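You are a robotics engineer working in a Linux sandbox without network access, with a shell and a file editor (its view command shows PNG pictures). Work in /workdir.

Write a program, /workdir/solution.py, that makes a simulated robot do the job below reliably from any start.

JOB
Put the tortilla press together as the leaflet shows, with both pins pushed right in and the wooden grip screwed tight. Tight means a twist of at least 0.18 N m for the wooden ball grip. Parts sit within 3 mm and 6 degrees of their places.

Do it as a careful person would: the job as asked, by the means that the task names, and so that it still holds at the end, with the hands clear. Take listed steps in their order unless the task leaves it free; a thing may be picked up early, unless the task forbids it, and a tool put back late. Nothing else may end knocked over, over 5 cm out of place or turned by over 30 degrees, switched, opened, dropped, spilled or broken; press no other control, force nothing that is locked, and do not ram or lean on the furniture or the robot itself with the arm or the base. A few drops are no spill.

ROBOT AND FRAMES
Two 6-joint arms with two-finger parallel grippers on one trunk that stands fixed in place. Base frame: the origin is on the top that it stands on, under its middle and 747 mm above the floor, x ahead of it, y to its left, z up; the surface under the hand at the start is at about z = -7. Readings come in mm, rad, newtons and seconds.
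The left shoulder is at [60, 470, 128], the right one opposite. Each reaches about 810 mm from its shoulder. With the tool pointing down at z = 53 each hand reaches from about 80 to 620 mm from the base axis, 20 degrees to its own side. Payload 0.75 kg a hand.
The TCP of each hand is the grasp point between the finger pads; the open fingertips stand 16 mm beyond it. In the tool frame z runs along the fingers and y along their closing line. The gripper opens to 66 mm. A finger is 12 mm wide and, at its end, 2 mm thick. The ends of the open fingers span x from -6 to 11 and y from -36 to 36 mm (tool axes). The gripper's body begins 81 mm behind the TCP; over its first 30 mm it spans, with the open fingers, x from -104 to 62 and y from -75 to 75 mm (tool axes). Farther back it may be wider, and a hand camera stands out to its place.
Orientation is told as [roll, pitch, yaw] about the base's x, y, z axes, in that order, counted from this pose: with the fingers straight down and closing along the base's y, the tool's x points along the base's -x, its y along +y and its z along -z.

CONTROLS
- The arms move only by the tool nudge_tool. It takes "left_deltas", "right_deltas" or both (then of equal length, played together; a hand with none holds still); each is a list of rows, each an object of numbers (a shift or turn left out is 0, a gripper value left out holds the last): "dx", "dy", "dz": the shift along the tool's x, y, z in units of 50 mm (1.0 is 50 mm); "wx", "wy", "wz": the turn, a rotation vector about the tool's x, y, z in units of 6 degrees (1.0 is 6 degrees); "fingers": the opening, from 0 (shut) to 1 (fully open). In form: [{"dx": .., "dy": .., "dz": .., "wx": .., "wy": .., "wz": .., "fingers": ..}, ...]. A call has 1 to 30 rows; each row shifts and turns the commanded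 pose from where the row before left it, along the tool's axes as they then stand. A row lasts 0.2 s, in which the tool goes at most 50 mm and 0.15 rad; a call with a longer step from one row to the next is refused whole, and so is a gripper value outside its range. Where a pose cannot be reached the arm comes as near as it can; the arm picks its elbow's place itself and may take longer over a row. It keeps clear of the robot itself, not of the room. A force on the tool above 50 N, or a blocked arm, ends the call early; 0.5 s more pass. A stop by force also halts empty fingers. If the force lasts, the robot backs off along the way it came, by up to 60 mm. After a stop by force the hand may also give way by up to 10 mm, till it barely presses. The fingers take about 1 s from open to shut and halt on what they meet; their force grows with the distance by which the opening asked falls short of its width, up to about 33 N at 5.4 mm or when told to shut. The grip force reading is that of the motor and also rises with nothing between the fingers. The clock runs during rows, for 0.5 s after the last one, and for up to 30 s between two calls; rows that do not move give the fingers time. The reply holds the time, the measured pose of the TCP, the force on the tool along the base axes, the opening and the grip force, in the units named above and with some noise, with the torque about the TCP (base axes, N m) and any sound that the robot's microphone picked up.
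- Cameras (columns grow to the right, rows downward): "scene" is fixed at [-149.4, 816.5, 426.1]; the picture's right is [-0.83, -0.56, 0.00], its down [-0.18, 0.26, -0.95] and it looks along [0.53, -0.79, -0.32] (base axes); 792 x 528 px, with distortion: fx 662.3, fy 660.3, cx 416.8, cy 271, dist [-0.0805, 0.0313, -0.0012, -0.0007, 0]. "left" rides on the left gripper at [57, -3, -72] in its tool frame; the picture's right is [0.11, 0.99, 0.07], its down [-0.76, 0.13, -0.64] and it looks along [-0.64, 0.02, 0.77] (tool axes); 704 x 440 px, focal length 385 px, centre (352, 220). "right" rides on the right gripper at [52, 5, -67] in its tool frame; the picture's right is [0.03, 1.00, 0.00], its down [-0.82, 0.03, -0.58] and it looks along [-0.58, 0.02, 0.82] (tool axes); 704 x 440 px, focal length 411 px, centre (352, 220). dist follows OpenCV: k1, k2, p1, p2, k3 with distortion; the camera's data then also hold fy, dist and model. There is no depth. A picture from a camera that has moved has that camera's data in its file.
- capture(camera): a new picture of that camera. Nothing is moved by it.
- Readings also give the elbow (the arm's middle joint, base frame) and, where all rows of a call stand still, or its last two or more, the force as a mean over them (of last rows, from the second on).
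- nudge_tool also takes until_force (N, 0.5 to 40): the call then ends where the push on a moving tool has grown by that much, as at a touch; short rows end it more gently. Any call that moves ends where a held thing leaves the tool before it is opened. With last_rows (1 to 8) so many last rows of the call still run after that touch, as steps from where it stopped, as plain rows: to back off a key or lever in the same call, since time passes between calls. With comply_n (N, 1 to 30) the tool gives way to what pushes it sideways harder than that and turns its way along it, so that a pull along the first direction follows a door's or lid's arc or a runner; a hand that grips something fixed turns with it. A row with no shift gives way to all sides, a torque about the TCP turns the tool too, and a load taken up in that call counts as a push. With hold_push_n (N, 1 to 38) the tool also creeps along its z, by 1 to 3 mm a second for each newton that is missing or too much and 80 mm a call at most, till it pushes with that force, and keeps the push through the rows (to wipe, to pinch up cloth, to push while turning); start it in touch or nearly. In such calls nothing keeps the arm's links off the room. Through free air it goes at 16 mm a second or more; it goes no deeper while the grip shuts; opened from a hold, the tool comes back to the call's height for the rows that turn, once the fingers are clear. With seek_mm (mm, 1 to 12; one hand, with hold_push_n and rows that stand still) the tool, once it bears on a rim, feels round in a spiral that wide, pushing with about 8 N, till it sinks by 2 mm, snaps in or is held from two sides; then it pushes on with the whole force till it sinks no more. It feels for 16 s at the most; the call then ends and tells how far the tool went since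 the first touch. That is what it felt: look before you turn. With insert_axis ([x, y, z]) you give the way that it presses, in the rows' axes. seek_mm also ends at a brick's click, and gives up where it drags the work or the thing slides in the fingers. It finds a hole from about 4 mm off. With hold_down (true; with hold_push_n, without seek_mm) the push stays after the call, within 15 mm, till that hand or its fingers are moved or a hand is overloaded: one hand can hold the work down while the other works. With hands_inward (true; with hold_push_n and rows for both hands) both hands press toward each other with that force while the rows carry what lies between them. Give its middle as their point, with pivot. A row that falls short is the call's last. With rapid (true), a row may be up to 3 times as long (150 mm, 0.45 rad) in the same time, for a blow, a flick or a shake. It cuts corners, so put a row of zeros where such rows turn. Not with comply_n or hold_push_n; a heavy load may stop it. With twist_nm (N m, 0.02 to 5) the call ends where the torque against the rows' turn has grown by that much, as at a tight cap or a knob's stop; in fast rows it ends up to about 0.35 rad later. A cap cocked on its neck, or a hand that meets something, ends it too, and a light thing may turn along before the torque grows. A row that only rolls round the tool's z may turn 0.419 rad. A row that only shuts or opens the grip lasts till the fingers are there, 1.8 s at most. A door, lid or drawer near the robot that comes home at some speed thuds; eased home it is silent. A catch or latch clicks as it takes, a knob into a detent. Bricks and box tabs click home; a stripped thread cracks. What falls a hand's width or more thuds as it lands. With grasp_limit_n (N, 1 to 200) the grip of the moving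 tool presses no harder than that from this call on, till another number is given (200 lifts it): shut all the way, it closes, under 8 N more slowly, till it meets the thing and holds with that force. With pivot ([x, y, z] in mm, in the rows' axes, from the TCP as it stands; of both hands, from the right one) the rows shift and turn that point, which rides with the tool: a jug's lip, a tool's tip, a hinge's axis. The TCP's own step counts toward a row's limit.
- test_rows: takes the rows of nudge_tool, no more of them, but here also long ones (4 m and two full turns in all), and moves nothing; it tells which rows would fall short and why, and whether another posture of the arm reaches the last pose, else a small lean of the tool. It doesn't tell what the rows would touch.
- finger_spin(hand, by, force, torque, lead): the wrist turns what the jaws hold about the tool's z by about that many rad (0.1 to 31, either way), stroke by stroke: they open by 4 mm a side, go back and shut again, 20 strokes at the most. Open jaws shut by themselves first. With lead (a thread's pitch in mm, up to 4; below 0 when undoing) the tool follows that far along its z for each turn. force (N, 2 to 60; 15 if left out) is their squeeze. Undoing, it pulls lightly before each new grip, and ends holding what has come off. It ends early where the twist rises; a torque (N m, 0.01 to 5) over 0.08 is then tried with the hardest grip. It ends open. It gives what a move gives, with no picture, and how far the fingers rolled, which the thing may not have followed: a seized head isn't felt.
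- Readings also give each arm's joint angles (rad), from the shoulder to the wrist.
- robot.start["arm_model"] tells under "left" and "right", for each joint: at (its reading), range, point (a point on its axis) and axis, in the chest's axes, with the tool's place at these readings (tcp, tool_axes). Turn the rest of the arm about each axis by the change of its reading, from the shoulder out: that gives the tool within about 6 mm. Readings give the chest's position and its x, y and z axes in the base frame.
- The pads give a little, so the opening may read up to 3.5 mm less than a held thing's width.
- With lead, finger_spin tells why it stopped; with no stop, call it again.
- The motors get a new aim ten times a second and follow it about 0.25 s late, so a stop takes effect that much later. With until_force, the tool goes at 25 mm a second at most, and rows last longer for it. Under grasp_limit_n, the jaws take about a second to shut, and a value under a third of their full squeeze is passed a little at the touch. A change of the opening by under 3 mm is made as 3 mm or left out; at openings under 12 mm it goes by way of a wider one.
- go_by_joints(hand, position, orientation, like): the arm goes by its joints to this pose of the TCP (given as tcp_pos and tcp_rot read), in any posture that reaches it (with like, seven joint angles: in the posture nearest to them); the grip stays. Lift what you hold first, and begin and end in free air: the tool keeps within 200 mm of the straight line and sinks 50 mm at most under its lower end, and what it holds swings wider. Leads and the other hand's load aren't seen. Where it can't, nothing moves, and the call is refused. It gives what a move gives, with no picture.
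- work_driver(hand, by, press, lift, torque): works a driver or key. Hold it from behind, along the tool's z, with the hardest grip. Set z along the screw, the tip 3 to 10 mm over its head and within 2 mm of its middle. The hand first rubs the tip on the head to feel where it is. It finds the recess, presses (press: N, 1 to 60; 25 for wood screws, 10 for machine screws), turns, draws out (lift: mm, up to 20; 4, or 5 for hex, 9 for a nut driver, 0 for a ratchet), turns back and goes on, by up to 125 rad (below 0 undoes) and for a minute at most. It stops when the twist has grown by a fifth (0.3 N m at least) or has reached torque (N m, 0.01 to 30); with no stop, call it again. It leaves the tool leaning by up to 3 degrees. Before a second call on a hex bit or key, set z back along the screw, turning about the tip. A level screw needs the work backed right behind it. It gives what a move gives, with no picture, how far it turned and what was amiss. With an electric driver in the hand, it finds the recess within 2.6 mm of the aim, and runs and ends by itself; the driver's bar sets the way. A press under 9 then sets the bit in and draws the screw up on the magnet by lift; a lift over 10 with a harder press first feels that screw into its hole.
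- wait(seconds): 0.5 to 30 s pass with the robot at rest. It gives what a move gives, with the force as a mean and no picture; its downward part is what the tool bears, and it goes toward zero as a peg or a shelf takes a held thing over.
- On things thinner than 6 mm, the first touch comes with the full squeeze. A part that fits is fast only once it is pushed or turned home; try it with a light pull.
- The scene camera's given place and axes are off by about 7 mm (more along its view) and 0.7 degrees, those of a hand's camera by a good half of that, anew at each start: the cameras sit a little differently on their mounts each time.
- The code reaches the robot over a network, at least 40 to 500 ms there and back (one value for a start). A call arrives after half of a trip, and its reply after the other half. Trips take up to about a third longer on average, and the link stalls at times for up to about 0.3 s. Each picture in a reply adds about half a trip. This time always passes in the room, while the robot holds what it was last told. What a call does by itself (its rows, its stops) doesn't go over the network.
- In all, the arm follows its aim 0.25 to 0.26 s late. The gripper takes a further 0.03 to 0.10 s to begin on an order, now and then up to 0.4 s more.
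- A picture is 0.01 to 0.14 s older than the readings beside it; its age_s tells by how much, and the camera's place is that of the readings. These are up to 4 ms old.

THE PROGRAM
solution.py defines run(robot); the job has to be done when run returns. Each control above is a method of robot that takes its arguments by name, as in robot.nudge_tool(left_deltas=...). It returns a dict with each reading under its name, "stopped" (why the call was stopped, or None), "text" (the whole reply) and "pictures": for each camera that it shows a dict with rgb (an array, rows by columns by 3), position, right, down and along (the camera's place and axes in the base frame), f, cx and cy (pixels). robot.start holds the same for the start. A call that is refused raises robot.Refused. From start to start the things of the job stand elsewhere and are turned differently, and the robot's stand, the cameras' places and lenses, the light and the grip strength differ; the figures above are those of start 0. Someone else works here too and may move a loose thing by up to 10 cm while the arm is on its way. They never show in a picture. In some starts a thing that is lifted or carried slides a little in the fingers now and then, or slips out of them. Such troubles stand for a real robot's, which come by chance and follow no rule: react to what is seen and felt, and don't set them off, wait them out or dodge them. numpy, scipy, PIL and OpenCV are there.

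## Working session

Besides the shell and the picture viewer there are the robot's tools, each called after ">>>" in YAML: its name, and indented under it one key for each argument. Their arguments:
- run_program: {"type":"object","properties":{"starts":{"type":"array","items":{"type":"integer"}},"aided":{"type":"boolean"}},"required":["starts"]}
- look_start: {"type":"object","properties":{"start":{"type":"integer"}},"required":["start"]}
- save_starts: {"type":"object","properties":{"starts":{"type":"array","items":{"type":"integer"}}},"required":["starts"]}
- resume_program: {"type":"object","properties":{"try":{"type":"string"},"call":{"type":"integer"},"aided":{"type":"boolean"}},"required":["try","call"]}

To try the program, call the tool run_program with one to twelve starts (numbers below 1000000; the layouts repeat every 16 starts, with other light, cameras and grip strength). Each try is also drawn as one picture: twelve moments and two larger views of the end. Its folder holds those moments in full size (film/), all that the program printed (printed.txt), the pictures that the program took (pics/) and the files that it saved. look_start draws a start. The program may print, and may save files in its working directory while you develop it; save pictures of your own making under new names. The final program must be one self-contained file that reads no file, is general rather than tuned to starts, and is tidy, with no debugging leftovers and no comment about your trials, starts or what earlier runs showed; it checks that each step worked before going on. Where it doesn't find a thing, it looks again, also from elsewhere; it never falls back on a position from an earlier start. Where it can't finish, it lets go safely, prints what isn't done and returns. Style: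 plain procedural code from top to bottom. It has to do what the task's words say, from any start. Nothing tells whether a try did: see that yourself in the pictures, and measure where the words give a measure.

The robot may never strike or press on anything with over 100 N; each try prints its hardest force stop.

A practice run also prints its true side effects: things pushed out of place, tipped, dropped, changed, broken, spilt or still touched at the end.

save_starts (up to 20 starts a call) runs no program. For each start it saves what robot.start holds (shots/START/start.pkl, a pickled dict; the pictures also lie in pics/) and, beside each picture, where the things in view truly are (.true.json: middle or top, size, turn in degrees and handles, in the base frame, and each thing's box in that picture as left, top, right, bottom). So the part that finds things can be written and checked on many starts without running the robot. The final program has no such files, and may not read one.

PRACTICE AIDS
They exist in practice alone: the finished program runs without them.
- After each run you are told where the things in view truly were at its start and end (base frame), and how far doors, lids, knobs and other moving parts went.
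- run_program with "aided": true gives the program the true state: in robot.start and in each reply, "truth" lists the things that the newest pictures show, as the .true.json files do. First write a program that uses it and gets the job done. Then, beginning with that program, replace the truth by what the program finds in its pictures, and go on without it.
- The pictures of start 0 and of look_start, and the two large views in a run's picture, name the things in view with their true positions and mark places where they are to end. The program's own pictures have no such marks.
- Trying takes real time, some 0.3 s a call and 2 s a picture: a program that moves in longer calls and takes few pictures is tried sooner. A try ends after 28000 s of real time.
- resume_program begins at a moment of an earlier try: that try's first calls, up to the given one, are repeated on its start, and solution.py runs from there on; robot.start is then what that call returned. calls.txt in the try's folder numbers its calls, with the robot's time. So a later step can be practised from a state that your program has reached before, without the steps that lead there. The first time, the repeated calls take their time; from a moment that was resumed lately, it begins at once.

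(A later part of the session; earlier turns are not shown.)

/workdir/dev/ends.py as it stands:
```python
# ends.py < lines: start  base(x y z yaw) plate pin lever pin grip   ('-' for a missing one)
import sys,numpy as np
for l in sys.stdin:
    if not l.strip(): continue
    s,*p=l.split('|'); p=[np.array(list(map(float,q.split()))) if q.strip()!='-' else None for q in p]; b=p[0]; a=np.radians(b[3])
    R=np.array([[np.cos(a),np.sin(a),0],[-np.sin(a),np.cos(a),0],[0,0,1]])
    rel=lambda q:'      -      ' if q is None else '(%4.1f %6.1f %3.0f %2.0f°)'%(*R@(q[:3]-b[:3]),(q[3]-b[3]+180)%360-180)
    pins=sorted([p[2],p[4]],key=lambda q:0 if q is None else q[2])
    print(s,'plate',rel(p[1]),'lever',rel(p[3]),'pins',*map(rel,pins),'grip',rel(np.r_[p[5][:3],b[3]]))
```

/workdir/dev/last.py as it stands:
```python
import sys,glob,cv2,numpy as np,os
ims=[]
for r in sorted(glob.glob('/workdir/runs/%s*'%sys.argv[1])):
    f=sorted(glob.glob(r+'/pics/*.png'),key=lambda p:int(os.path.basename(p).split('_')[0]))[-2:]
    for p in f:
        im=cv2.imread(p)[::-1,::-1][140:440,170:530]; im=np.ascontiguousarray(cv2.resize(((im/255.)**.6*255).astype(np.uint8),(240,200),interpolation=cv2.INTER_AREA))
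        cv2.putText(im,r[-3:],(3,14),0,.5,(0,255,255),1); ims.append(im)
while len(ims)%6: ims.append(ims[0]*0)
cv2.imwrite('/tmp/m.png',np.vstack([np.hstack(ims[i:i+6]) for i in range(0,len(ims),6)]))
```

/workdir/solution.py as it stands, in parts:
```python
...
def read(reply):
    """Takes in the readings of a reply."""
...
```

```bash
cd /workdir; sed -n 1,520p solution.py
```

```text
"""Puts the tortilla press together: top plate, pin, lever, pin, ball grip.

Edge models of the parts are fitted to the pictures of the hand cameras. One Kalman filter
holds the poses of the parts, their size and the errors of both arms and cameras.
Lengths are in mm and angles in rad; a pose is a 4 x 4 matrix in the robot's base frame.
"""
from itertools import product
from operator import itemgetter

import cv2
import numpy as np
from scipy.ndimage import find_objects, maximum_filter
from scipy.spatial import ConvexHull
from scipy.spatial.transform import Rotation

X, Y, Z = np.eye(3)
ZERO = np.zeros(3)
DEG = np.pi / 180
HANDS = ("left", "right")
OTHER = {"left": "right", "right": "left"}
SIDE = {"left": 1, "right": -1}
PINS = ("first pin", "second pin")
PARTS = ("base", "plate", "lever", "grip") + PINS
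STEPS = ("plate", "first pin", "lever", "second pin", "grip")
OWNER = {"base": "right", "plate": "left", "lever": "right", "grip": "left",
         "first pin": "right", "second pin": "right"}
ATTEMPTS = 20

W = {}  # all that the program knows at the moment; filled by begin()


class Setback(Exception):
    """A step hasn't worked, and has to be begun anew."""


# ---------------------------------------------------------------- poses

def unit(v):
    return v / (np.linalg.norm(v, axis=-1, keepdims=True) + 1e-12)


def length(v):
    return float(np.linalg.norm(v))


def wrap(angle):
    return (angle + np.pi) % (2 * np.pi) - np.pi


def heading(v):
    return np.arctan2(v[1], v[0])


def pose(shift=ZERO, rotation=ZERO):
    T = np.eye(4)
    T[:3, :3] = cv2.Rodrigues(np.array(rotation, float))[0]
    T[:3, 3] = shift
    return T


def turn(rotation):
    return pose(ZERO, rotation)


def inv(T):
    return np.linalg.inv(T)


def apply(T, points):
    return np.asarray(points) @ T[:3, :3].T + T[:3, 3]


def rotation_of(T):
    return Rotation.from_matrix(T[:3, :3]).as_rotvec()


def raised(T, height):
    return pose(height * Z) @ T


# ---------------------------------------------------------------- shapes of the parts
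# A solid is (edges, planes). An edge row holds a point, its tangent, and for the contour of a
# round body its signed radius and taper. A plane row holds an outward normal and an offset.

def spread(a, b, gap):
    count = max(2, round(abs(b - a) / gap))
    return a + (b - a) * (np.arange(count) + 0.5) / count


def line(a, b, gap):
    a, b = np.array(a, float), np.array(b, float)
    return np.array([[*(a + t * (b - a)), *unit(b - a), 0, 0]
                     for t in spread(0, 1, gap / length(b - a))])


def box(low, high, gap=3.0):
    low, high = np.array(low, float), np.array(high, float)
    corners = [np.where([i & 1, i & 2, i & 4], high, low) for i in range(8)]
    edges = [line(corners[i], corners[i | bit], gap)
             for i in range(8) for bit in (1, 2, 4) if not i & bit]
    return np.vstack(edges), np.vstack([np.c_[np.eye(3), high], np.c_[-np.eye(3), -low]])


def ring(axis, centre, radius, gap=2.0):
    angles = spread(0, 2 * np.pi, gap / radius)[:, None]
    out = np.cos(angles) * np.roll(axis, 1) + np.sin(angles) * np.roll(axis, 2)
    return np.c_[centre + radius * out, np.cross(axis, out), 0 * out[:, :2]], np.zeros((0, 4))


def cone(axis, centre, ends, radii, gap=2.0, rims=(0, 1)):
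    centre = np.array(centre, float)
    taper = (radii[1] - radii[0]) / (ends[1] - ends[0])
    edges = [ring(axis, centre + axis * ends[i], radii[i], gap)[0] for i in rims]
    edges += [[[*(centre + axis * t), *axis, side * (radii[0] + taper * (t - ends[0])), taper]]
              for t in spread(*ends, gap) for side in (1, -1)]
    facets = 48 if radii[0] > 30 else 16
    normals = ring(axis, ZERO, 1.0, 2 * np.pi / facets)[0][:, :3] - taper * axis
    offsets = normals @ (centre + axis * ends[0]) + radii[0] * np.cos(np.pi / facets)
    lids = [[*axis, centre @ axis + ends[1]], [*-axis, -centre @ axis - ends[0]]]
    return np.vstack(edges), np.vstack([np.c_[normals, offsets] / np.hypot(1, taper), lids])


def fillet(axis, centre, radius, tapers):
    """The contour of the rounded edge between two cones."""
    return np.array([[*centre, *axis, side * radius, taper]
                     for taper in spread(*tapers, 0.05) for side in (1, -1)]), np.zeros((0, 4))


def shape(*solids):
    return {"edges": np.vstack([edges for edges, _ in solids]),
            "hulls": [planes for _, planes in solids if len(planes)]}


# The base's y runs from its tall ears to its low ears; the pins go in from its +x side.
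LOW_HINGE = np.array([0, 97.2, 28.6])
TALL_HINGE = np.array([0, -97.3, 53.6])
EAR_FACE = 23.1
KNUCKLE = np.array([0, 97.3, 8.9])
BAR_MIDDLE = np.array([0, 102.7, -2.15])
STUD_TOP = np.array([0, 201.9, 16.0])
PIN_TIP = np.array([54.1, 0, 0])
PIN_SHOULDER = 9.1
BOSS_TOP = 5.3
EYE = {"plate": KNUCKLE, "lever": ZERO}
HINGE = {"plate": LOW_HINGE, "lever": TALL_HINGE, "first pin": LOW_HINGE, "second pin": TALL_HINGE}


def base_shape():
    solids = [cone(Z, ZERO, (11.5, 18.7), (81, 81), 5),
              box((-22.8, 70, 10.2), (22.8, 111.8, 17.6)),
              box((-22.8, -111.8, 10.2), (22.8, -70, 17.6)),
              box((-14, 107.2, 16), (14, 111.3, 28.3)),
              box((-9.2, -111.4, 16), (9.2, -107.5, 53.2))]
    for hinge, inner in ((LOW_HINGE, 13.5), (TALL_HINGE, 8.7)):
        for a, b in ((inner, EAR_FACE), (-EAR_FACE, -inner)):
            edges, planes = cone(X, hinge, (a, b), (8.75, 8.75))
            solids.append((edges[edges[:, 2] > hinge[2] - 0.01], planes))
            edges, planes = box((a, hinge[1] - 8.75, 16), (b, hinge[1] + 8.75, hinge[2]), 2.5)
            solids.append((edges[edges[:, 5] > 0.5], planes))
        solids += [ring(X, hinge + x * X, 4.25, 1.2) for x in (EAR_FACE, inner)]
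        solids.append(cone(X, hinge, (-25.3, -EAR_FACE), (7.1, 7.1), rims=(0,)))
    return shape(*solids)


PIN_SHAPE = shape(cone(X, ZERO, (-9.1, -7.6), (7.5, 8.85)),
                  cone(X, ZERO, (-7.6, PIN_SHOULDER), (8.85, 8.85), 1.2, rims=(1,)),
                  cone(X, ZERO, (PIN_SHOULDER, 50.5), (3.02, 3.02), rims=()),
                  fillet(X, 50.5 * X, 3.02, (-0.15, -0.55)),
                  cone(X, ZERO, (50.5, PIN_TIP[0]), (3.02, 1.1), 1.2, rims=(1,)))
SHAPES = {
    "base": base_shape(),
    "plate": shape(cone(Z, ZERO, (0, 4.2), (79, 79), 5, rims=(1,)),
                   cone(Z, ZERO, (4.2, 6.8), (79, 76.4), 5, rims=(1,)),
                   box((-5.6, -65.7, 6.8), (5.6, 71.1, 24.2), 4),
                   box((-12, 67.6, 3.8), (12, 92, 14.2)),
                   cone(X, KNUCKLE, (-12.2, 12.2), (8.7, 8.7)),
                   ring(X, KNUCKLE + 12.2 * X, 4.1, 1.5), ring(X, KNUCKLE - 12.2 * X, 4.1, 1.5)),
    "lever": shape(box((-6.6, 5, -8.6), (6.6, 193, 4.3), 5),
                   cone(X, ZERO, (-7.6, 7.6), (8.7, 8.7)),
                   ring(X, 7.6 * X, 4.1, 1.5), ring(X, -7.6 * X, 4.1, 1.5),
                   cone(Z, STUD_TOP * Y, (-8.8, BOSS_TOP), (12.2, 12.2)),
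                   cone(Z, STUD_TOP * Y, (BOSS_TOP, STUD_TOP[2]), (2.6, 2.6), 1.5)),
    "grip": shape(cone(Z, ZERO, (0, 13.1), (10.6, 10.6)), ring(Z, ZERO, 3.8),
                  cone(Z, ZERO, (13.1, 17.2), (10.6, 15.8), rims=(1,)),
                  cone(Z, ZERO, (17.2, 29.3), (15.8, 15.8), rims=()),
                  cone(Z, ZERO, (29.3, 34.6), (15.8, 13))),
    "first pin": PIN_SHAPE,
    "second pin": PIN_SHAPE,
}

# One finger in the tool's axes, with y counted outward from its pad.
FINGER_EDGES = np.vstack([line((-2.6, 0.3, 13), (-14.7, 3.6, -21.7), 1.5),
                          line((-0.6, 0, 16.3), (5.7, 0, 16.5), 0.7),
                          line((9.3, 2.7, 13.3), (15, 15, -15.3), 1.3)])
FINGER_BODIES = (np.array([(-1.4, 0, 16.3), (6.5, 0, 16.5), (7, 1.5, 16), (-26, 6.6, -54),
                           (16.4, 17.8, -22), (16.4, 4, -22), (16, 24, -30), (-26, 34, -54)]),
                 np.array([(16, 6, -30), (16, 24, -30), (10, 32, -40), (-10, 44, -54),
                           (-24, 8, -54), (18, 26, -50), (18, 7, -50)]))


def both_fingers(points, opening):
    return [(points + opening / 2 * Y) * [1, side, 1] for side in (1, -1)]


def outline(edges, eye):
    """The points and tangents of the edges, with the contours as they appear from eye."""
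    points, tangents = edges[:, :3].copy(), edges[:, 3:6].copy()
    real = np.ones(len(edges), bool)
    i = np.flatnonzero(edges[:, 6])
    axis, radius, taper = tangents[i], edges[i, 6:7], edges[i, 7:8]
    along = ((eye - points[i]) * axis).sum(1, keepdims=True)
    across = eye - points[i] - along * axis
    cos = (abs(radius) + taper * along) / (np.linalg.norm(across, axis=1, keepdims=True) + 1e-9)
    real[i] = abs(cos[:, 0]) < 0.98
    cos, across = cos.clip(-1, 1), unit(across)
    out = cos * across + np.sign(radius) * np.sqrt(1 - cos ** 2) * np.cross(axis, across)
    points[i] += abs(radius) * out
    tangents[i] = axis + taper * out
    return points[real], tangents[real]


def hidden(hulls, eye, points, grow=-0.15):
    """Which points lie in or behind one of the convex hulls."""
    result = np.zeros(len(points), bool)
    for planes in hulls:
        rate = (points - eye) @ planes[:, :3].T
        rate[abs(rate) < 1e-9] = 1e-9
        t = (planes[:, 3] + grow - planes[:, :3] @ eye) / rate
        enter = np.where(rate < 0, t, 0).max(1, initial=0)
        result |= enter < np.where(rate > 0, t, 1).min(1, initial=1)
    return result


# ---------------------------------------------------------------- the arms

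SHOULDER = {hand: np.array([60, 470 * SIDE[hand], 128.0]) for hand in HANDS}
UPPER_ARM = np.array([59.55, 0, 300])
FOREARM = 300.0
HAND_LENGTH = 199.8
JOINT_LOW = np.array([-2.0, -0.8, 0.55, -2.9, 0.25, -2.95])
JOINT_HIGH = np.array([2.0, 1.17, 2.9, 2.9, 2.12, 2.95])
JOINT_SAG = np.array([0, 0.012, 0, 0, 0, 0])
JOINT_LAG = np.array([0.005, 0.0125, 0.0075, 0.004, 0.005, 0.006])


def chain(hand, q):
    """The tool's pose at these joint angles, and each joint's twist about the origin."""
    waist = turn(q[0] * Z)
    upper = waist @ turn(q[1] * Y)
    fore = upper @ pose(UPPER_ARM, q[2] * Y) @ turn(q[3] * Z)
    wrist = fore @ pose(FOREARM * Z, q[4] * Y)
    joints = ((waist, 2), (upper, 1), (upper @ pose(UPPER_ARM), 1), (fore, 2), (wrist, 1), (wrist, 2))
    points = np.array([T[:3, 3] for T, _ in joints]) + SHOULDER[hand]
    axes = np.array([T[:3, i] for T, i in joints])
    tool = pose(SHOULDER[hand]) @ wrist @ pose(HAND_LENGTH * Z, q[5] * Z)
    return tool, np.c_[np.cross(points, axes), axes].T


def solve_arm(hand, tool):
    """The joint angles for this pose; out of reach they leave the elbow straight."""
    wrist = apply(tool, -HAND_LENGTH * Z) - SHOULDER[hand]
    upper, crook = length(UPPER_ARM), np.arctan2(UPPER_ARM[0], UPPER_ARM[2])
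    cos = (wrist @ wrist - upper ** 2 - FOREARM ** 2) / (2 * upper * FOREARM)
    bend = np.arccos(np.clip(cos, -1, 1))
    lean = (np.arctan2(length(wrist[:2]), wrist[2]) - crook
            - np.arctan2(FOREARM * np.sin(bend), upper + FOREARM * np.cos(bend)))
    M = (turn(heading(wrist) * Z) @ turn((lean + bend + crook) * Y)).T @ tool
    return np.array([heading(wrist), lean, bend + crook, np.arctan2(M[1, 2], M[0, 2]),
                     np.arccos(np.clip(M[2, 2], -1, 1)), np.arctan2(M[2, 1], -M[2, 0])])


def joints_for(hand, goal):
    """The joint readings at which the tool truly is at goal."""
    est = W["est"]
    return solve_arm(hand, inv(est[hand + " foot"]) @ goal @ inv(est[hand])) - est[hand + " joints"]


def joint_margin(hand, *goals):
    q = np.array([joints_for(hand, goal) for goal in goals])
    return min((q - JOINT_LOW).min(), (JOINT_HIGH - q).min())


# ---------------------------------------------------------------- the filter

NODES = [hand + end for hand in HANDS for end in (" foot", " joints", "", " camera")] + list(PARTS)
SLOT = {name: slice(6 * i, 6 * i + 6) for i, name in enumerate(NODES)}
STATES = 6 * len(NODES) + 1  # the last one is the size of the parts
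WANDER = np.array([1.0, 1.0, 1.0, 0.004, 0.004, 0.004])  # what the joint offsets don't explain


def size():
    return W["est"]["size"]


def place(name, est, joints):
    """The pose of a node, and how each of the filter's states would twist it."""
    if name in HANDS:
        foot, basis = place(name + " foot", est, joints)
        tool, basis[:, SLOT[name + " joints"]] = chain(name, joints[name] + est[name + " joints"])
        T = foot @ tool
    elif W["parent"].get(name):
        T, basis = place(W["parent"][name], est, joints)
    else:
        T, basis = np.eye(4), np.zeros((6, STATES))
    T = T @ est[name]
    R = T[:3, :3]
    basis[:, SLOT[name]] = np.block([[R, np.cross(T[:3, 3], R.T).T], [0 * R, R]])
    return T, basis


def where(name):
    return place(name, W["est"], W["joints"])[0]


def spot(name, point):
    """Where a point of a part's model is."""
    return apply(where(name), size() * np.array(point))


def corrected(est, change):
    new = {"size": est["size"] * (1 + change[-1])}
    for name in est.keys() - {"size"}:
        step = change[SLOT[name]]
        new[name] = est[name] + step if est[name].ndim == 1 else est[name] @ pose(step[:3], step[3:])
    return new


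def loosen(name, shift, rotation):
    """Makes a pose less certain, along and about its own axes."""
    W["cov"][SLOT[name], SLOT[name]] += np.diag(np.r_[shift + ZERO, rotation + ZERO] ** 2)


def assume(name, value, shift, rotation, parent=None):
    W["est"][name], W["parent"][name] = value, parent
    W["cov"][SLOT[name], :] = W["cov"][:, SLOT[name]] = 0
    loosen(name, shift, rotation)


def attach(name, parent):
    """From now on the part rides with parent; with None it lies still."""
    T, before = place(name, W["est"], W["joints"])
    W["est"][name], W["parent"][name] = (inv(where(parent)) @ T if parent else T), parent
    after = place(name, W["est"], W["joints"])[1]
    change = np.eye(STATES)
    change[SLOT[name]] += np.linalg.solve(after[:, SLOT[name]], before - after)
    W["cov"] = change @ W["cov"] @ change.T


def weigh(jacobian, misfit, weight):
    """The change of the states, and their covariance, after these measurements."""
    cov = np.linalg.solve(np.eye(STATES) + W["cov"] @ (jacobian.T * weight) @ jacobian, W["cov"])
    return cov @ (jacobian.T @ (weight * misfit)), (cov + cov.T) / 2


def read(reply):
    """Takes in the readings of a reply."""
    W["reply"] = reply
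    for hand in HANDS:
        tool = pose(reply[hand + "_tcp_pos"],
                    Rotation.from_euler("xyz", reply[hand + "_tcp_rot"]).as_rotvec())
        q = solve_arm(hand, tool @ turn(np.pi * Y))
        keep = np.exp(-length(q - W["joints"].get(hand, q)) / 0.7 - 0.01)
        W["joints"] = {**W["joints"], hand: q}
        W["est"][hand] = pose(keep * W["est"][hand][:3, 3], keep * rotation_of(W["est"][hand]))
        W["cov"][SLOT[hand], :] *= keep
        W["cov"][:, SLOT[hand]] *= keep
        loosen(hand, *np.split(WANDER * np.sqrt(1 - keep ** 2), 2))
    return reply


def opening(hand):
    return W["reply"][hand + "_opening"]


def begin(robot):
    W.update(robot=robot, est={"size": 1.03}, parent={}, joints={}, colours={}, held={}, fitted=set(),
             cov=np.zeros((STATES, STATES)), rounds=0, lead={hand: -JOINT_SAG for hand in HANDS})
    W["cov"][-1, -1] = 0.04 ** 2
    for hand in HANDS:
        assume(hand + " foot", np.eye(4), 5, 0.003)
        assume(hand + " joints", np.array([0, 0, 0, 0, 0.02, 0]), 0.012, (0.035, 0.035, 0.045))
        assume(hand, np.eye(4), WANDER[:3], WANDER[3:])
    read(robot.start)
    W["aim"] = dict(W["joints"])
    for hand in HANDS:
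        picture = robot.start["pictures"][hand]
        axes = np.array([picture["right"], picture["down"], picture["along"]]).T
        mount = inv(chain(hand, W["joints"][hand])[0]) @ pose(picture["position"], rotation_of(axes))
        assume(hand + " camera", mount, (2.5, 2.5, 5), 0.005, hand)


# ---------------------------------------------------------------- seeing

CONTRASTS = np.array([[1 / 3, 1 / 3, 1 / 3], [-3, 3, 0], [0, 2, -2]], np.float32)
BINS = 8


def project(shot, camera, points):
    local = (points - camera[:3, 3]) @ camera[:3, :3]
    return local[..., :2] / np.maximum(local[..., 2:], 1) * shot["f"] + shot["centre"]


def sample(image, pixels):
    return cv2.remap(image, pixels.astype(np.float32), None, cv2.INTER_LINEAR)


def snap(hand):
    """A new picture of a hand's camera, with its edges worked out."""
    picture = W["robot"].capture(camera=hand)["pictures"][hand]
    shot = {"hand": hand, "joints": W["joints"], "opening": {h: opening(h) for h in HANDS},
            "f": picture["f"], "centre": np.array([picture["cx"], picture["cy"]]) - 0.5,
            "rgb": picture["rgb"], "maps": {}}
    rgb = cv2.GaussianBlur(np.float32(picture["rgb"]), (0, 0), 0.8)
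    level = 32 * (cv2.GaussianBlur(rgb, (0, 0), 5) + 14)
    gx = cv2.transform(cv2.Scharr(rgb, cv2.CV_32F, 1, 0) / level, CONTRASTS)
    gy = cv2.transform(cv2.Scharr(rgb, cv2.CV_32F, 0, 1) / level, CONTRASTS)
    xx, xy, yy = (np.einsum("ijk,ijk->ij", a, b) for a, b in ((gx, gx), (gx, gy), (gy, gy)))
    clutter = cv2.GaussianBlur(np.sqrt(xx + yy), (0, 0), 4) ** 2
    shot["tensor"] = np.dstack([xx, xy, yy, clutter])
    fingers = np.zeros(xx.shape, np.uint8)
    for body in FINGER_BODIES:
        for points in both_fingers(body, opening(hand)):
            pixels = project(shot, W["est"][hand + " camera"], points)
            cv2.fillConvexPoly(fingers, cv2.convexHull(np.int32(pixels.round())), 1)
    shot["free"] = 1 - cv2.dilate(fingers, np.ones((9, 9), np.uint8))
    logs = np.log(cv2.GaussianBlur(rgb, (0, 0), 1) + 8)
    shot["tint"] = logs[..., ::2] - logs[..., 1:2]
    return shot


def edge_strength(tensor, nx, ny):
    """The gradient's energy along a normal, and how much like a sharp edge that is (0 to 1)."""
    energy = (tensor[..., 0] * nx * nx + 2 * tensor[..., 1] * nx * ny + tensor[..., 2] * ny * ny).clip(0)
    share = energy / (tensor[..., 0] + tensor[..., 2] + 1e-7)
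    return energy, share ** 4 * energy / (energy + tensor[..., 3] + 0.012 ** 2)


def edge_maps(shot, reach, masked):
    """For each direction, how near the picture's points are to an edge of that direction (0 to 255),
    and how many pixels lie between these points."""
    known, pitch = shot["maps"], max(1, reach // 2)
    if not known:
        angles = np.arange(BINS, dtype=np.float32) * np.pi / BINS
        known["plain"] = [np.uint8(255 * edge_strength(shot["tensor"], np.cos(a), np.sin(a))[1] ** 2)
                          for a in angles]
    if (reach, masked) not in known:
        kernel = np.ones((2 * reach - 1, 2 * reach - 1), np.uint8)
        maps = [cv2.GaussianBlur(cv2.dilate(m * shot["free"] if masked else m, kernel), (0, 0), 0.7 * reach)
                for m in known["plain"]]
        known[reach, masked] = np.array([np.pad(m[::pitch, ::pitch], 1) for m in maps])
    return known[reach, masked], pitch


def edge_score(maps, pitch, pixels, normals):
    """How well each set of pixels lies on edges with these normals."""
    bins = np.rint(np.arctan2(normals[..., 1], normals[..., 0]) * BINS / np.pi).astype(int) % BINS
    columns = (pixels[..., 0] / pitch + 1.5).clip(0, maps.shape[2] - 1).astype(int)
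    rows = (pixels[..., 1] / pitch + 1.5).clip(0, maps.shape[1] - 1).astype(int)
    return maps[bins, rows, columns].mean(-1) / 255


def behind(name, T, eye, points):
    """Which of the points a part with that pose hides from eye."""
    return hidden(SHAPES[name]["hulls"], apply(inv(T), eye) / size(), apply(inv(T), points) / size())


def in_sight(shot, name, est):
    """The edge points of a part that nothing hides, and their tangents, in its own axes."""
    hand, scale = shot["hand"], est["size"]
    if name == hand:
        return (np.vstack(both_fingers(FINGER_EDGES[:, :3], shot["opening"][hand])),
                np.vstack(both_fingers(FINGER_EDGES[:, 3:6], 0)))
    camera = place(hand + " camera", est, shot["joints"])[0]
    T, eye = place(name, est, shot["joints"])[0], camera[:3, 3]
    points, tangents = outline(SHAPES[name]["edges"], apply(inv(T), eye) / scale)
    world = apply(T, points * scale)
    pixels = project(shot, camera, world)
    seen = np.flatnonzero((sample(shot["free"], pixels[None])[0] > 0.5)
                          & (abs(pixels - shot["centre"]) < shot["centre"] - 3).all(1))
    for other in PARTS:
        if other in est:
            seen = seen[~behind(other, place(other, est, shot["joints"])[0], eye, world[seen])]
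    back = inv(place(OTHER[hand], est, shot["joints"])[0])
    hulls = [ConvexHull(finger).equations * [1, 1, 1, -1] for body in FINGER_BODIES
             for finger in both_fingers(body, shot["opening"][OTHER[hand]])]
    seen = seen[~hidden(hulls, apply(back, eye), apply(back, world[seen]), 1.0)]
    return points[seen], tangents[seen]


def predict(shot, name, est, points, tangents):
    """The pixels of these edge points, their normals, and how the states would move the pixels."""
    camera, camera_basis = place(shot["hand"] + " camera", est, shot["joints"])
    T, basis = place(name, est, shot["joints"])
    world = apply(T, points * (est["size"] if name in PARTS else 1))
    pixels = project(shot, camera, world)
    along = unit(project(shot, camera, world + 0.01 * tangents @ T[:3, :3].T) - pixels)
    depth = (world - camera[:3, 3]) @ camera[:3, 2]
    slope = ((shot["f"] * camera[:3, :2].T - (pixels - shot["centre"])[..., None] * camera[:3, 2])
             / depth[:, None, None])
    motion = np.concatenate([slope, np.cross(world[:, None], slope)], 2) @ (basis - camera_basis)
    if name in PARTS:
        motion[..., -1] = (slope * (world - T[:3, 3])[:, None]).sum(2)
    return pixels, along[:, ::-1] * [1, -1], motion


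def nearest_edges(shot, pixels, normals, blur):
    """How far along each normal the likeliest edge lies, how sure that is, and how strong."""
    steps = np.arange(-3 * blur - 1, 3 * blur + 1.1, 0.5)
    tensor = sample(shot["tensor"], pixels[:, None] + steps[:, None] * normals[:, None])
    energy, strength = edge_strength(tensor, normals[:, :1], normals[:, 1:])
    slope = cv2.GaussianBlur(np.sqrt(energy), (5, 1), 1.0)
    before, here, after = slope[:, :-2], slope[:, 1:-1], slope[:, 2:]
    peak = (here > before) & (here >= after)
    offsets = steps[1:-1] + 0.25 * peak * (before - after) / np.minimum(before - 2 * here + after, -1e-9)
    odds = peak * strength[:, 1:-1] ** 2 * np.exp(-0.5 * (offsets / blur) ** 2)
    best = np.arange(len(pixels)), odds.argmax(1)
    return offsets[best], odds[best] / (odds.sum(1) + 0.15), odds[best]


def likely_changes(shot, name, points, tangents, limit):
```

```bash
cd /workdir; grep -n -i -E "start [0-9]|trial|debug|todo|truth|open\(|pickle|imwrite|note\(|mark\(|earlier run|practice" solution.py | head -20; python3 -c "import ast;ast.parse(open('solution.py').read());print('ok')"
```

```text
ok
```

>>> run_program:
  starts: [430,431,432,433,434,435,436,437,438,439,440,441]

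```text
start 430: the program ran to its end; ended at 994 s after 615 calls; force stops 0; side effects: none; picture: runs/076_start430/film.png
truly, at the start (base frame, mm): tortilla press base middle [316.0, -7.0, 34.0], turned -104.0 degrees; press top plate middle [406.0, 203.0, 14.0], turned 43.0 degrees; hinge pin middle [298.0, -248.0, 10.0], turned 18.0 degrees; press lever middle [348.0, -127.0, 21.0], turned -97.0 degrees; hinge pin middle [372.0, -312.0, 10.0], turned 133.0 degrees; wooden ball grip middle [465.0, 504.0, 10.0], turned -119.0 degrees; green drying board middle [335.0, 38.0, 4.0], turned -95.0 degrees; tortilla press leaflet middle [605.0, 39.0, 124.0], turned -97.0 degrees
truly, at the end (base frame, mm): tortilla press base middle [293.0, -4.0, 34.0], turned -107.0 degrees; press top plate middle [306.0, -7.0, 35.0], turned -107.0 degrees; hinge pin middle [192.0, 16.0, 58.0], turned -108.0 degrees; press lever middle [299.0, -5.0, 61.0], turned -107.0 degrees; hinge pin middle [387.0, -44.0, 31.0], turned -107.0 degrees; wooden ball grip middle [398.0, -36.0, 82.0], turned -127.0 degrees; green drying board middle [335.0, 38.0, 4.0], turned -95.0 degrees
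The tortilla press is put together.

start 431: the program ran to its end; ended at 1038 s after 632 calls; force stops 0; side effects: none; picture: runs/076_start431/film.png
truly, at the start (base frame, mm): tortilla press base middle [248.0, -79.0, 34.0], turned -61.0 degrees; press top plate middle [242.0, 160.0, 15.0], turned 116.0 degrees; hinge pin middle [335.0, -366.0, 12.0], turned -136.0 degrees; press lever middle [289.0, -224.0, 20.0], turned -90.0 degrees; hinge pin middle [420.0, -307.0, 12.0], turned -25.0 degrees; wooden ball grip middle [281.0, 283.0, 21.0], turned -65.0 degrees; window sash middle [653.0, 548.0, 569.0], turned to 0.0 degrees (shut 0.0, open 80.0)
truly, at the end (base frame, mm): tortilla press base middle [215.0, -21.0, 34.0], turned -89.0 degrees; press top plate middle [228.0, -22.0, 34.0], turned -88.0 degrees; hinge pin middle [121.0, -33.0, 55.0], turned -88.0 degrees; press lever middle [220.0, -20.0, 58.0], turned -88.0 degrees; hinge pin middle [309.0, -29.0, 31.0], turned -89.0 degrees; wooden ball grip middle [315.0, -17.0, 77.0], turned -144.0 degrees; green drying board middle [272.0, -77.0, 6.0], turned -80.0 degrees; tortilla press leaflet middle [539.0, -40.0, 127.0], turned -79.0 degrees
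truly, parts that move: window sash turns from 0 (shut) to 80 (open) degrees: 0 at the start, 0 to 0 on the way, 0 at the end
Setback: the first pin isn't right in.
The tortilla press is put together.

start 432: the program ran to its end; ended at 889 s after 555 calls; force stops 0; side effects: none; picture: runs/076_start432/film.png
truly, at the start (base frame, mm): tortilla press base middle [298.0, -46.0, 34.0], turned -80.0 degrees; press top plate middle [251.0, 152.0, 15.0], turned 121.0 degrees; hinge pin middle [330.0, -316.0, 17.0], turned -80.0 degrees; press lever middle [335.0, -199.0, 22.0], turned 102.0 degrees; hinge pin middle [422.0, -388.0, 11.0], turned -157.0 degrees; wooden ball grip middle [351.0, 332.0, 20.0], turned -158.0 degrees
truly, at the end (base frame, mm): tortilla press base middle [255.0, 32.0, 34.0], turned -110.0 degrees; press top plate middle [268.0, 27.0, 34.0], turned -109.0 degrees; hinge pin middle [161.0, 55.0, 56.0], turned -109.0 degrees; press lever middle [261.0, 30.0, 59.0], turned -109.0 degrees; hinge pin middle [343.0, -10.0, 31.0], turned -109.0 degrees; wooden ball grip middle [353.0, -2.0, 79.0], turned -52.0 degrees; green drying board middle [313.0, -44.0, 5.0], turned -80.0 degrees; tortilla press leaflet middle [567.0, 38.0, 125.0], turned -80.0 degrees
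The tortilla press is put together.

start 433: the program ran to its end; ended at 1518 s after 845 calls; force stops 0; side effects: none; picture: runs/076_start433/film.png
truly, at the start (base frame, mm): tortilla press base middle [342.0, 61.0, 35.0], turned -89.0 degrees; press top plate middle [329.0, 295.0, 16.0], turned -134.0 degrees; hinge pin middle [370.0, -180.0, 12.0], turned -102.0 degrees; press lever middle [360.0, -86.0, 22.0], turned -88.0 degrees; hinge pin middle [476.0, -208.0, 12.0], turned -14.0 degrees; wooden ball grip middle [470.0, 315.0, 21.0], turned 127.0 degrees; green drying board middle [352.0, 77.0, 6.0], turned -88.0 degrees; tortilla press leaflet middle [622.0, 91.0, 126.0], turned -88.0 degrees
truly, at the end (base frame, mm): tortilla press base middle [299.0, 63.0, 35.0], turned -98.0 degrees; press top plate middle [313.0, 60.0, 35.0], turned -98.0 degrees; hinge pin middle [201.0, 66.0, 57.0], turned -97.0 degrees; press lever middle [304.0, 62.0, 60.0], turned -98.0 degrees; hinge pin middle [394.0, 39.0, 32.0], turned -98.0 degrees; wooden ball grip middle [402.0, 48.0, 80.0], turned -40.0 degrees; green drying board middle [354.0, 78.0, 6.0], turned -87.0 degrees; tortilla press leaflet middle [622.0, 91.0, 126.0], turned -88.0 degrees
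Setback: the base is no longer where it was.
Setback: the base is no longer where it was.
Setback: the first pin is no longer where it was.
Setback: the base is no longer where it was.
Setback: the base is no longer where it was.
Setback: the base is no longer where it was.
The tortilla press is put together.

start 434: the program ran to its end; ended at 713 s after 412 calls; force stops 0; side effects: none; picture: runs/076_start434/film.png
truly, at the start (base frame, mm): tortilla press base middle [255.0, 41.0, 40.0], turned -100.0 degrees; press top plate middle [318.0, 270.0, 21.0], turned 157.0 degrees; hinge pin middle [173.0, -305.0, 17.0], turned 46.0 degrees; press lever middle [256.0, -132.0, 26.0], turned -62.0 degrees; hinge pin middle [313.0, -302.0, 17.0], turned -2.0 degrees; wooden ball grip middle [414.0, 377.0, 26.0], turned -169.0 degrees; tortilla press leaflet middle [525.0, -15.0, 131.0], turned -102.0 degrees
truly, at the end (base frame, mm): tortilla press base middle [240.0, 64.0, 40.0], turned -109.0 degrees; press top plate middle [253.0, 59.0, 41.0], turned -109.0 degrees; hinge pin middle [143.0, 87.0, 63.0], turned -109.0 degrees; press lever middle [245.0, 62.0, 66.0], turned -109.0 degrees; hinge pin middle [329.0, 21.0, 37.0], turned -110.0 degrees; wooden ball grip middle [340.0, 29.0, 86.0], turned 147.0 degrees; green drying board middle [264.0, 46.0, 11.0], turned -101.0 degrees
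The tortilla press is put together.

start 435: the program ran to its end; ended at 1008 s after 638 calls; force stops 0; side effects: none; picture: runs/076_start435/film.png
truly, at the start (base frame, mm): tortilla press base middle [298.0, 19.0, 40.0], turned -122.0 degrees; press top plate middle [347.0, 230.0, 20.0], turned -166.0 degrees; hinge pin middle [234.0, -180.0, 17.0], turned 134.0 degrees; press lever middle [280.0, -108.0, 25.0], turned -123.0 degrees; hinge pin middle [335.0, -258.0, 16.0], turned -49.0 degrees; wooden ball grip middle [472.0, 235.0, 26.0], turned 23.0 degrees; green drying board middle [305.0, 46.0, 10.0], turned -103.0 degrees; tortilla press leaflet middle [579.0, -2.0, 130.0], turned -106.0 degrees
truly, at the end (base frame, mm): tortilla press base middle [272.0, 40.0, 40.0], turned -98.0 degrees; press top plate middle [286.0, 38.0, 41.0], turned -97.0 degrees; hinge pin middle [373.0, 16.0, 37.0], turned -98.0 degrees; press lever middle [278.0, 40.0, 68.0], turned -98.0 degrees; hinge pin middle [168.0, 43.0, 64.0], turned -98.0 degrees; wooden ball grip middle [382.0, 26.0, 89.0], turned -132.0 degrees; green drying board middle [306.0, 47.0, 10.0], turned -103.0 degrees
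Setback: the first pin isn't right in.
Setback: the second pin isn't right in.
The tortilla press is put together.

start 436: the program ran to its end; ended at 1580 s after 984 calls; force stops 1, the hardest at 55 N; side effects: none; picture: runs/076_start436/film.png
truly, at the start (base frame, mm): tortilla press base middle [313.0, 49.0, 42.0], turned -98.0 degrees; press top plate middle [385.0, 271.0, 22.0], turned -33.0 degrees; hinge pin middle [309.0, -327.0, 18.0], turned 162.0 degrees; press lever middle [328.0, -120.0, 28.0], turned 93.0 degrees; hinge pin middle [379.0, -327.0, 18.0], turned -148.0 degrees; wooden ball grip middle [425.0, 436.0, 27.0], turned -163.0 degrees
truly, at the end (base frame, mm): tortilla press base middle [281.0, 75.0, 42.0], turned -94.0 degrees; press top plate middle [296.0, 74.0, 43.0], turned -94.0 degrees; hinge pin middle [385.0, 56.0, 39.0], turned -94.0 degrees; press lever middle [287.0, 76.0, 70.0], turned -94.0 degrees; hinge pin middle [176.0, 71.0, 66.0], turned -94.0 degrees; wooden ball grip middle [393.0, 69.0, 91.0], turned -131.0 degrees; green drying board middle [322.0, 67.0, 11.0], turned -90.0 degrees; tortilla press leaflet middle [592.0, 85.0, 131.0], turned -89.0 degrees
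Setback: the first pin isn't right in.
Setback: the first pin isn't right in.
Setback: the first pin isn't right in.
Setback: the first pin isn't right in.
Setback: the second pin isn't right in.
The tortilla press is put together.

start 437: the program ran to its end; ended at 889 s after 532 calls; force stops 0; side effects: none; picture: runs/076_start437/film.png
truly, at the start (base frame, mm): tortilla press base middle [249.0, -53.0, 37.0], turned -72.0 degrees; press top plate middle [214.0, 124.0, 19.0], turned -81.0 degrees; hinge pin middle [282.0, -337.0, 15.0], turned 6.0 degrees; press lever middle [307.0, -218.0, 25.0], turned 109.0 degrees; hinge pin middle [413.0, -384.0, 15.0], turned 49.0 degrees; wooden ball grip middle [205.0, 316.0, 24.0], turned 22.0 degrees; window sash middle [610.0, 599.0, 572.0], turned to 0.0 degrees (shut 0.0, open 80.0)
truly, at the end (base frame, mm): tortilla press base middle [215.0, 11.0, 37.0], turned -107.0 degrees; press top plate middle [228.0, 8.0, 38.0], turned -107.0 degrees; hinge pin middle [121.0, 29.0, 59.0], turned -107.0 degrees; press lever middle [220.0, 10.0, 63.0], turned -106.0 degrees; hinge pin middle [303.0, -26.0, 35.0], turned -107.0 degrees; wooden ball grip middle [313.0, -18.0, 82.0], turned -178.0 degrees; green drying board middle [256.0, -48.0, 9.0], turned -76.0 degrees
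truly, parts that move: window sash turns from 0 (shut) to 80 (open) degrees: 0 at the start, 0 to 0 on the way, 0 at the end
The tortilla press is put together.

start 438: the program ran to its end; ended at 1193 s after 583 calls; force stops 0; side effects: none; picture: runs/076_start438/film.png
truly, at the start (base frame, mm): tortilla press base middle [321.0, 100.0, 37.0], turned -77.0 degrees; press top plate middle [384.0, 275.0, 18.0], turned -81.0 degrees; hinge pin middle [311.0, -198.0, 25.0], turned 22.0 degrees; press lever middle [369.0, -94.0, 25.0], turned -100.0 degrees; hinge pin middle [427.0, -195.0, 14.0], turned -114.0 degrees; wooden ball grip middle [320.0, 429.0, 23.0], turned -123.0 degrees; green drying board middle [333.0, 80.0, 8.0], turned -89.0 degrees; tortilla press leaflet middle [600.0, 113.0, 128.0], turned -90.0 degrees
truly, at the end (base frame, mm): tortilla press base middle [282.0, 37.0, 37.0], turned -96.0 degrees; press top plate middle [296.0, 35.0, 38.0], turned -95.0 degrees; hinge pin middle [181.0, 36.0, 60.0], turned -96.0 degrees; press lever middle [288.0, 36.0, 64.0], turned -96.0 degrees; hinge pin middle [381.0, 16.0, 35.0], turned -96.0 degrees; wooden ball grip middle [390.0, 26.0, 84.0], turned -98.0 degrees; green drying board middle [333.0, 81.0, 8.0], turned -89.0 degrees; tortilla press leaflet middle [600.0, 113.0, 128.0], turned -90.0 degrees
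The tortilla press is put together.

start 439: the program ran to its end; ended at 1082 s after 570 calls; force stops 0; side effects: none; picture: runs/076_start439/film.png
truly, at the start (base frame, mm): tortilla press base middle [314.0, -23.0, 38.0], turned -80.0 degrees; press top plate middle [271.0, 191.0, 17.0], turned -125.0 degrees; hinge pin middle [389.0, -360.0, 13.0], turned 44.0 degrees; press lever middle [408.0, -178.0, 24.0], turned 119.0 degrees; hinge pin middle [467.0, -353.0, 13.0], turned 98.0 degrees; wooden ball grip middle [265.0, 431.0, 13.0], turned 171.0 degrees
truly, at the end (base frame, mm): tortilla press base middle [289.0, 20.0, 38.0], turned -114.0 degrees; press top plate middle [302.0, 14.0, 39.0], turned -114.0 degrees; hinge pin middle [380.0, -34.0, 35.0], turned -114.0 degrees; press lever middle [294.0, 17.0, 66.0], turned -114.0 degrees; hinge pin middle [188.0, 52.0, 62.0], turned -114.0 degrees; wooden ball grip middle [391.0, -27.0, 87.0], turned -105.0 degrees; green drying board middle [319.0, -27.0, 6.0], turned -77.0 degrees; tortilla press leaflet middle [578.0, 59.0, 127.0], turned -76.0 degrees
Setback: the lever doesn't lie in its place.
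The tortilla press is put together.

start 440: the program ran to its end; ended at 1224 s after 625 calls; force stops 0; side effects: none; picture: runs/076_start440/film.png
truly, at the start (base frame, mm): tortilla press base middle [327.0, 37.0, 34.0], turned -104.0 degrees; press top plate middle [355.0, 254.0, 15.0], turned 113.0 degrees; hinge pin middle [262.0, -189.0, 12.0], turned 39.0 degrees; press lever middle [339.0, -143.0, 22.0], turned -96.0 degrees; hinge pin middle [386.0, -318.0, 12.0], turned -153.0 degrees; wooden ball grip middle [410.0, 366.0, 21.0], turned -96.0 degrees; green drying board middle [333.0, 22.0, 6.0], turned -92.0 degrees; tortilla press leaflet middle [602.0, 110.0, 126.0], turned -91.0 degrees
truly, at the end (base frame, mm): tortilla press base middle [287.0, 49.0, 34.0], turned -96.0 degrees; press top plate middle [300.0, 48.0, 35.0], turned -96.0 degrees; hinge pin middle [191.0, 49.0, 56.0], turned -96.0 degrees; press lever middle [293.0, 49.0, 59.0], turned -96.0 degrees; hinge pin middle [380.0, 28.0, 31.0], turned -97.0 degrees; wooden ball grip middle [389.0, 39.0, 79.0], turned 57.0 degrees; green drying board middle [336.0, 29.0, 6.0], turned -92.0 degrees; tortilla press leaflet middle [602.0, 110.0, 126.0], turned -91.0 degrees
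Setback: the second pin isn't right in.
Setback: the first pin isn't right in.
The tortilla press is put together.

start 441: the program ran to its end; ended at 1032 s after 612 calls; force stops 0; side effects: none; picture: runs/076_start441/film.png
truly, at the start (base frame, mm): tortilla press base middle [274.0, -59.0, 40.0], turned -93.0 degrees; press top plate middle [243.0, 132.0, 21.0], turned -118.0 degrees; hinge pin middle [341.0, -281.0, 18.0], turned -8.0 degrees; press lever middle [319.0, -216.0, 28.0], turned 103.0 degrees; hinge pin middle [391.0, -363.0, 18.0], turned 20.0 degrees; wooden ball grip middle [147.0, 276.0, 27.0], turned 23.0 degrees
truly, at the end (base frame, mm): tortilla press base middle [269.0, 18.0, 40.0], turned -86.0 degrees; press top plate middle [283.0, 20.0, 41.0], turned -86.0 degrees; hinge pin middle [366.0, 14.0, 38.0], turned -86.0 degrees; press lever middle [275.0, 19.0, 66.0], turned -85.0 degrees; hinge pin middle [174.0, 0.0, 62.0], turned -86.0 degrees; wooden ball grip middle [373.0, 27.0, 86.0], turned -115.0 degrees; green drying board middle [277.0, -59.0, 12.0], turned -78.0 degrees
Setback: the first pin isn't right in.
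The tortilla press is put together.
```

```bash
cd /workdir/dev; python3 ends.py <<'E'
430|293 -4 34 -107|306 -7 35 -107|192 16 58 -108|299 -5 61 -107|387 -44 31 -107|398 -36 82
431|215 -21 34 -89|228 -22 34 -88|121 -33 55 -88|220 -20 58 -88|309 -29 31 -89|315 -17 77
432|255 32 34 -110|268 27 34 -109|161 55 56 -109|261 30 59 -109|343 -10 31 -109|353 -2 79
433|299 63 35 -98|313 60 35 -98|201 66 57 -97|304 62 60 -98|394 39 32 -98|402 48 80
434|240 64 40 -109|253 59 41 -109|143 87 63 -109|245 62 66 -109|329 21 37 -110|340 29 86
435|272 40 40 -98|286 38 41 -97|373 16 37 -98|278 40 68 -98|168 43 64 -98|382 26 89
436|281 75 42 -94|296 74 43 -94|385 56 39 -94|287 76 70 -94|176 71 66 -94|393 69 91
437|215 11 37 -107|228 8 38 -107|121 29 59 -107|220 10 63 -106|303 -26 35 -107|313 -18 82
438|282 37 37 -96|296 35 38 -95|181 36 60 -96|288 36 64 -96|381 16 35 -96|390 26 84
439|289 20 38 -114|302 14 39 -114|380 -34 35 -114|294 17 66 -114|188 52 62 -114|391 -27 87
440|287 49 34 -96|300 48 35 -96|191 49 56 -96|293 49 59 -96|380 28 31 -97|389 39 79
441|269 18 40 -86|283 20 41 -86|366 14 38 -86|275 19 66 -85|174 0 62 -86|373 27 86
E
python3 last.py 076
```

```text
430 plate (-0.9   13.3   1  0°) lever (-0.8    6.0  27  0°) pins (10.8  101.6  -3  0°) (10.4 -102.4  24 -1°) grip (-0.1  109.8  48  0°)
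431 plate ( 1.2   13.0   0  1°) lever (-0.9    5.0  24  1°) pins ( 9.6   93.8  -3  0°) (10.4  -94.2  21  1°) grip (-2.3  100.1  43  0°)
432 plate ( 0.3   13.9   0  1°) lever (-0.2    6.3  25  1°) pins ( 9.4   97.1  -3  1°) (10.5  -96.2  22  1°) grip (-1.6  103.7  45  0°)
433 plate ( 1.0   14.3   0  0°) lever ( 0.3    5.1  25  0°) pins (10.5   97.4  -3  0°) (10.7  -97.5  22  1°) grip ( 0.5  104.1  45  0°)
434 plate ( 0.5   13.9   1  0°) lever ( 0.3    5.4  26  0°) pins (11.7   98.2  -3 -1°) ( 9.8  -99.2  23  0°) grip ( 0.5  105.9  46  0°)
435 plate ( 0.0   14.1   1  1°) lever (-0.8    5.9  28  0°) pins ( 9.7  103.4  -3  0°) (11.5 -103.4  24  0°) grip (-1.4  110.9  49  0°)
436 plate (-0.0   15.0   1  0°) lever (-1.4    5.9  28  0°) pins (11.7  105.1  -3  0°) (11.3 -104.5  24  0°) grip (-1.8  112.1  49  0°)
437 plate (-0.9   13.3   1  0°) lever (-0.5    5.1  26  1°) pins ( 9.7   95.0  -2  0°) (10.3  -95.2  22  0°) grip (-0.9  102.2  45  0°)
438 plate ( 0.5   14.1   1  1°) lever ( 0.4    6.1  27  0°) pins (10.5  100.7  -2  0°) (11.6 -100.3  23  0°) grip (-0.3  108.6  47  0°)
439 plate ( 0.2   14.3   1  0°) lever ( 0.7    5.8  28  0°) pins (12.3  105.1  -3  0°) (11.8 -105.3  24  0°) grip ( 1.4  112.3  49  0°)
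440 plate (-0.4   13.0   1  0°) lever (-0.6    6.0  25  0°) pins (11.2   94.7  -3 -1°) (10.0  -95.5  22  0°) grip (-0.7  102.5  45  0°)
441 plate (-1.0   14.1   1  0°) lever (-0.6    6.1  26  1°) pins (10.8   96.5  -2  0°) (11.3  -96.0  22  0°) grip (-1.7  104.4  46  0°)
```

View /tmp/m.png

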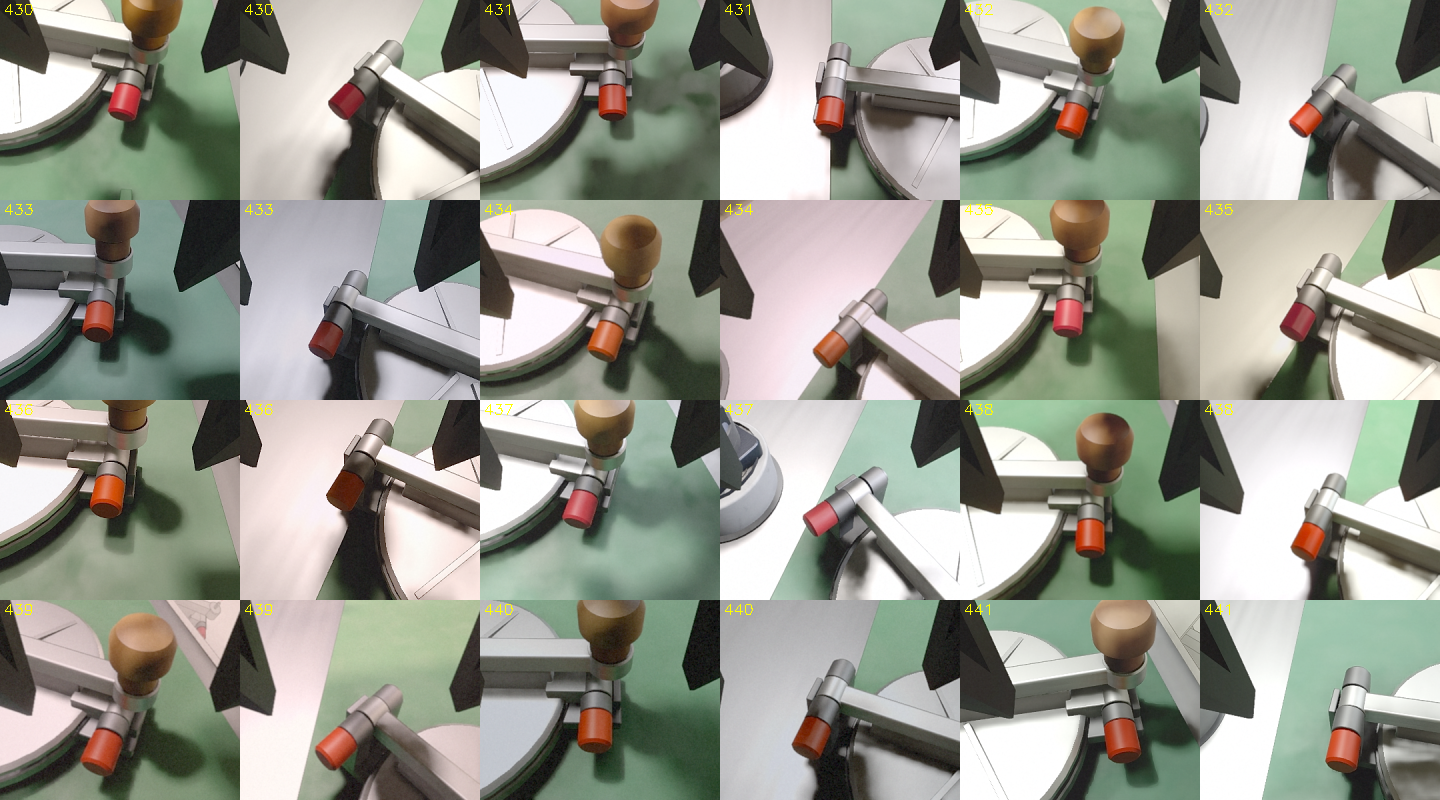

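```bash
cd /workdir; grep -n "no longer where" solution.py; cat runs/076_start433/printed.txt; wc -l runs/076_start433/calls.txt; ls runs/076_start433/pics | wc -l; cat dev/pc.py; head -30 runs/076_start433/calls.txt | cut -c1-160
```

```text
1237:            raise Setback(f"the {name} is no longer where it was")
Setback: the base is no longer where it was.
Setback: the base is no longer where it was.
Setback: the first pin is no longer where it was.
Setback: the base is no longer where it was.
Setback: the base is no longer where it was.
Setback: the base is no longer where it was.
The tortilla press is put together.
845 runs/076_start433/calls.txt
420
# pc.py run a-b scale [crop]: contact sheet by CALL numbers
import sys,glob,cv2,numpy as np,os
r=glob.glob('/workdir/runs/%s*'%sys.argv[1])[0]; z=float(sys.argv[3]); ims=[]
calls=[int(l.split()[0]) for l in open(r+'/calls.txt') if 'capture' in l]
pics=sorted([p for p in glob.glob(r+'/pics/*.png') if not os.path.basename(p).startswith('000_')],key=lambda p:int(os.path.basename(p).split('_')[0]))
print(len(calls),len(pics))
for part in sys.argv[2].split(','):
  a,b=int(part.split('-')[0]),int(part.split('-')[-1])
  for n,p in zip(calls,pics):
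    if a<=n<=b:
        im=((cv2.imread(p)[::-1,::-1]/255.)**.6*255).astype(np.uint8)
        if len(sys.argv)>4: x0,y0,x1,y1=map(int,sys.argv[4].split(',')); im=im[y0:y1,x0:x1]
        im=np.ascontiguousarray(cv2.resize(im,None,fx=z,fy=z,interpolation=cv2.INTER_AREA if z<1 else cv2.INTER_CUBIC))
        cv2.putText(im,'%d %s'%(n,os.path.basename(p)[:-4]),(3,14),0,.45,(0,255,255),1); ims.append(im)
c=min(len(ims),1450//ims[0].shape[1])
while len(ims)%c: ims.append(ims[0]*0)
cv2.imwrite('/tmp/m.png',np.vstack([np.hstack(ims[i:i+c]) for i in range(0,len(ims),c)]))
1 3.0 s nudge_tool
2 3.2 s capture
3 5.5 s nudge_tool
4 5.7 s capture
5 7.6 s nudge_tool
6 7.7 s capture
7 9.5 s nudge_tool
8 9.6 s capture
9 13.1 s nudge_tool
10 15.4 s nudge_tool
11 15.5 s capture
12 17.8 s nudge_tool
13 18.0 s capture
14 19.7 s nudge_tool
15 19.9 s capture
16 21.6 s nudge_tool
17 21.8 s capture
18 25.2 s nudge_tool
19 49.1 s nudge_tool
20 49.3 s capture
21 52.9 s nudge_tool
22 53.1 s capture
23 57.5 s nudge_tool
24 61.8 s nudge_tool
25 61.9 s capture
26 65.5 s nudge_tool
27 65.7 s capture
28 69.9 s nudge_tool
29 70.1 s capture
30 73.7 s nudge_tool
```

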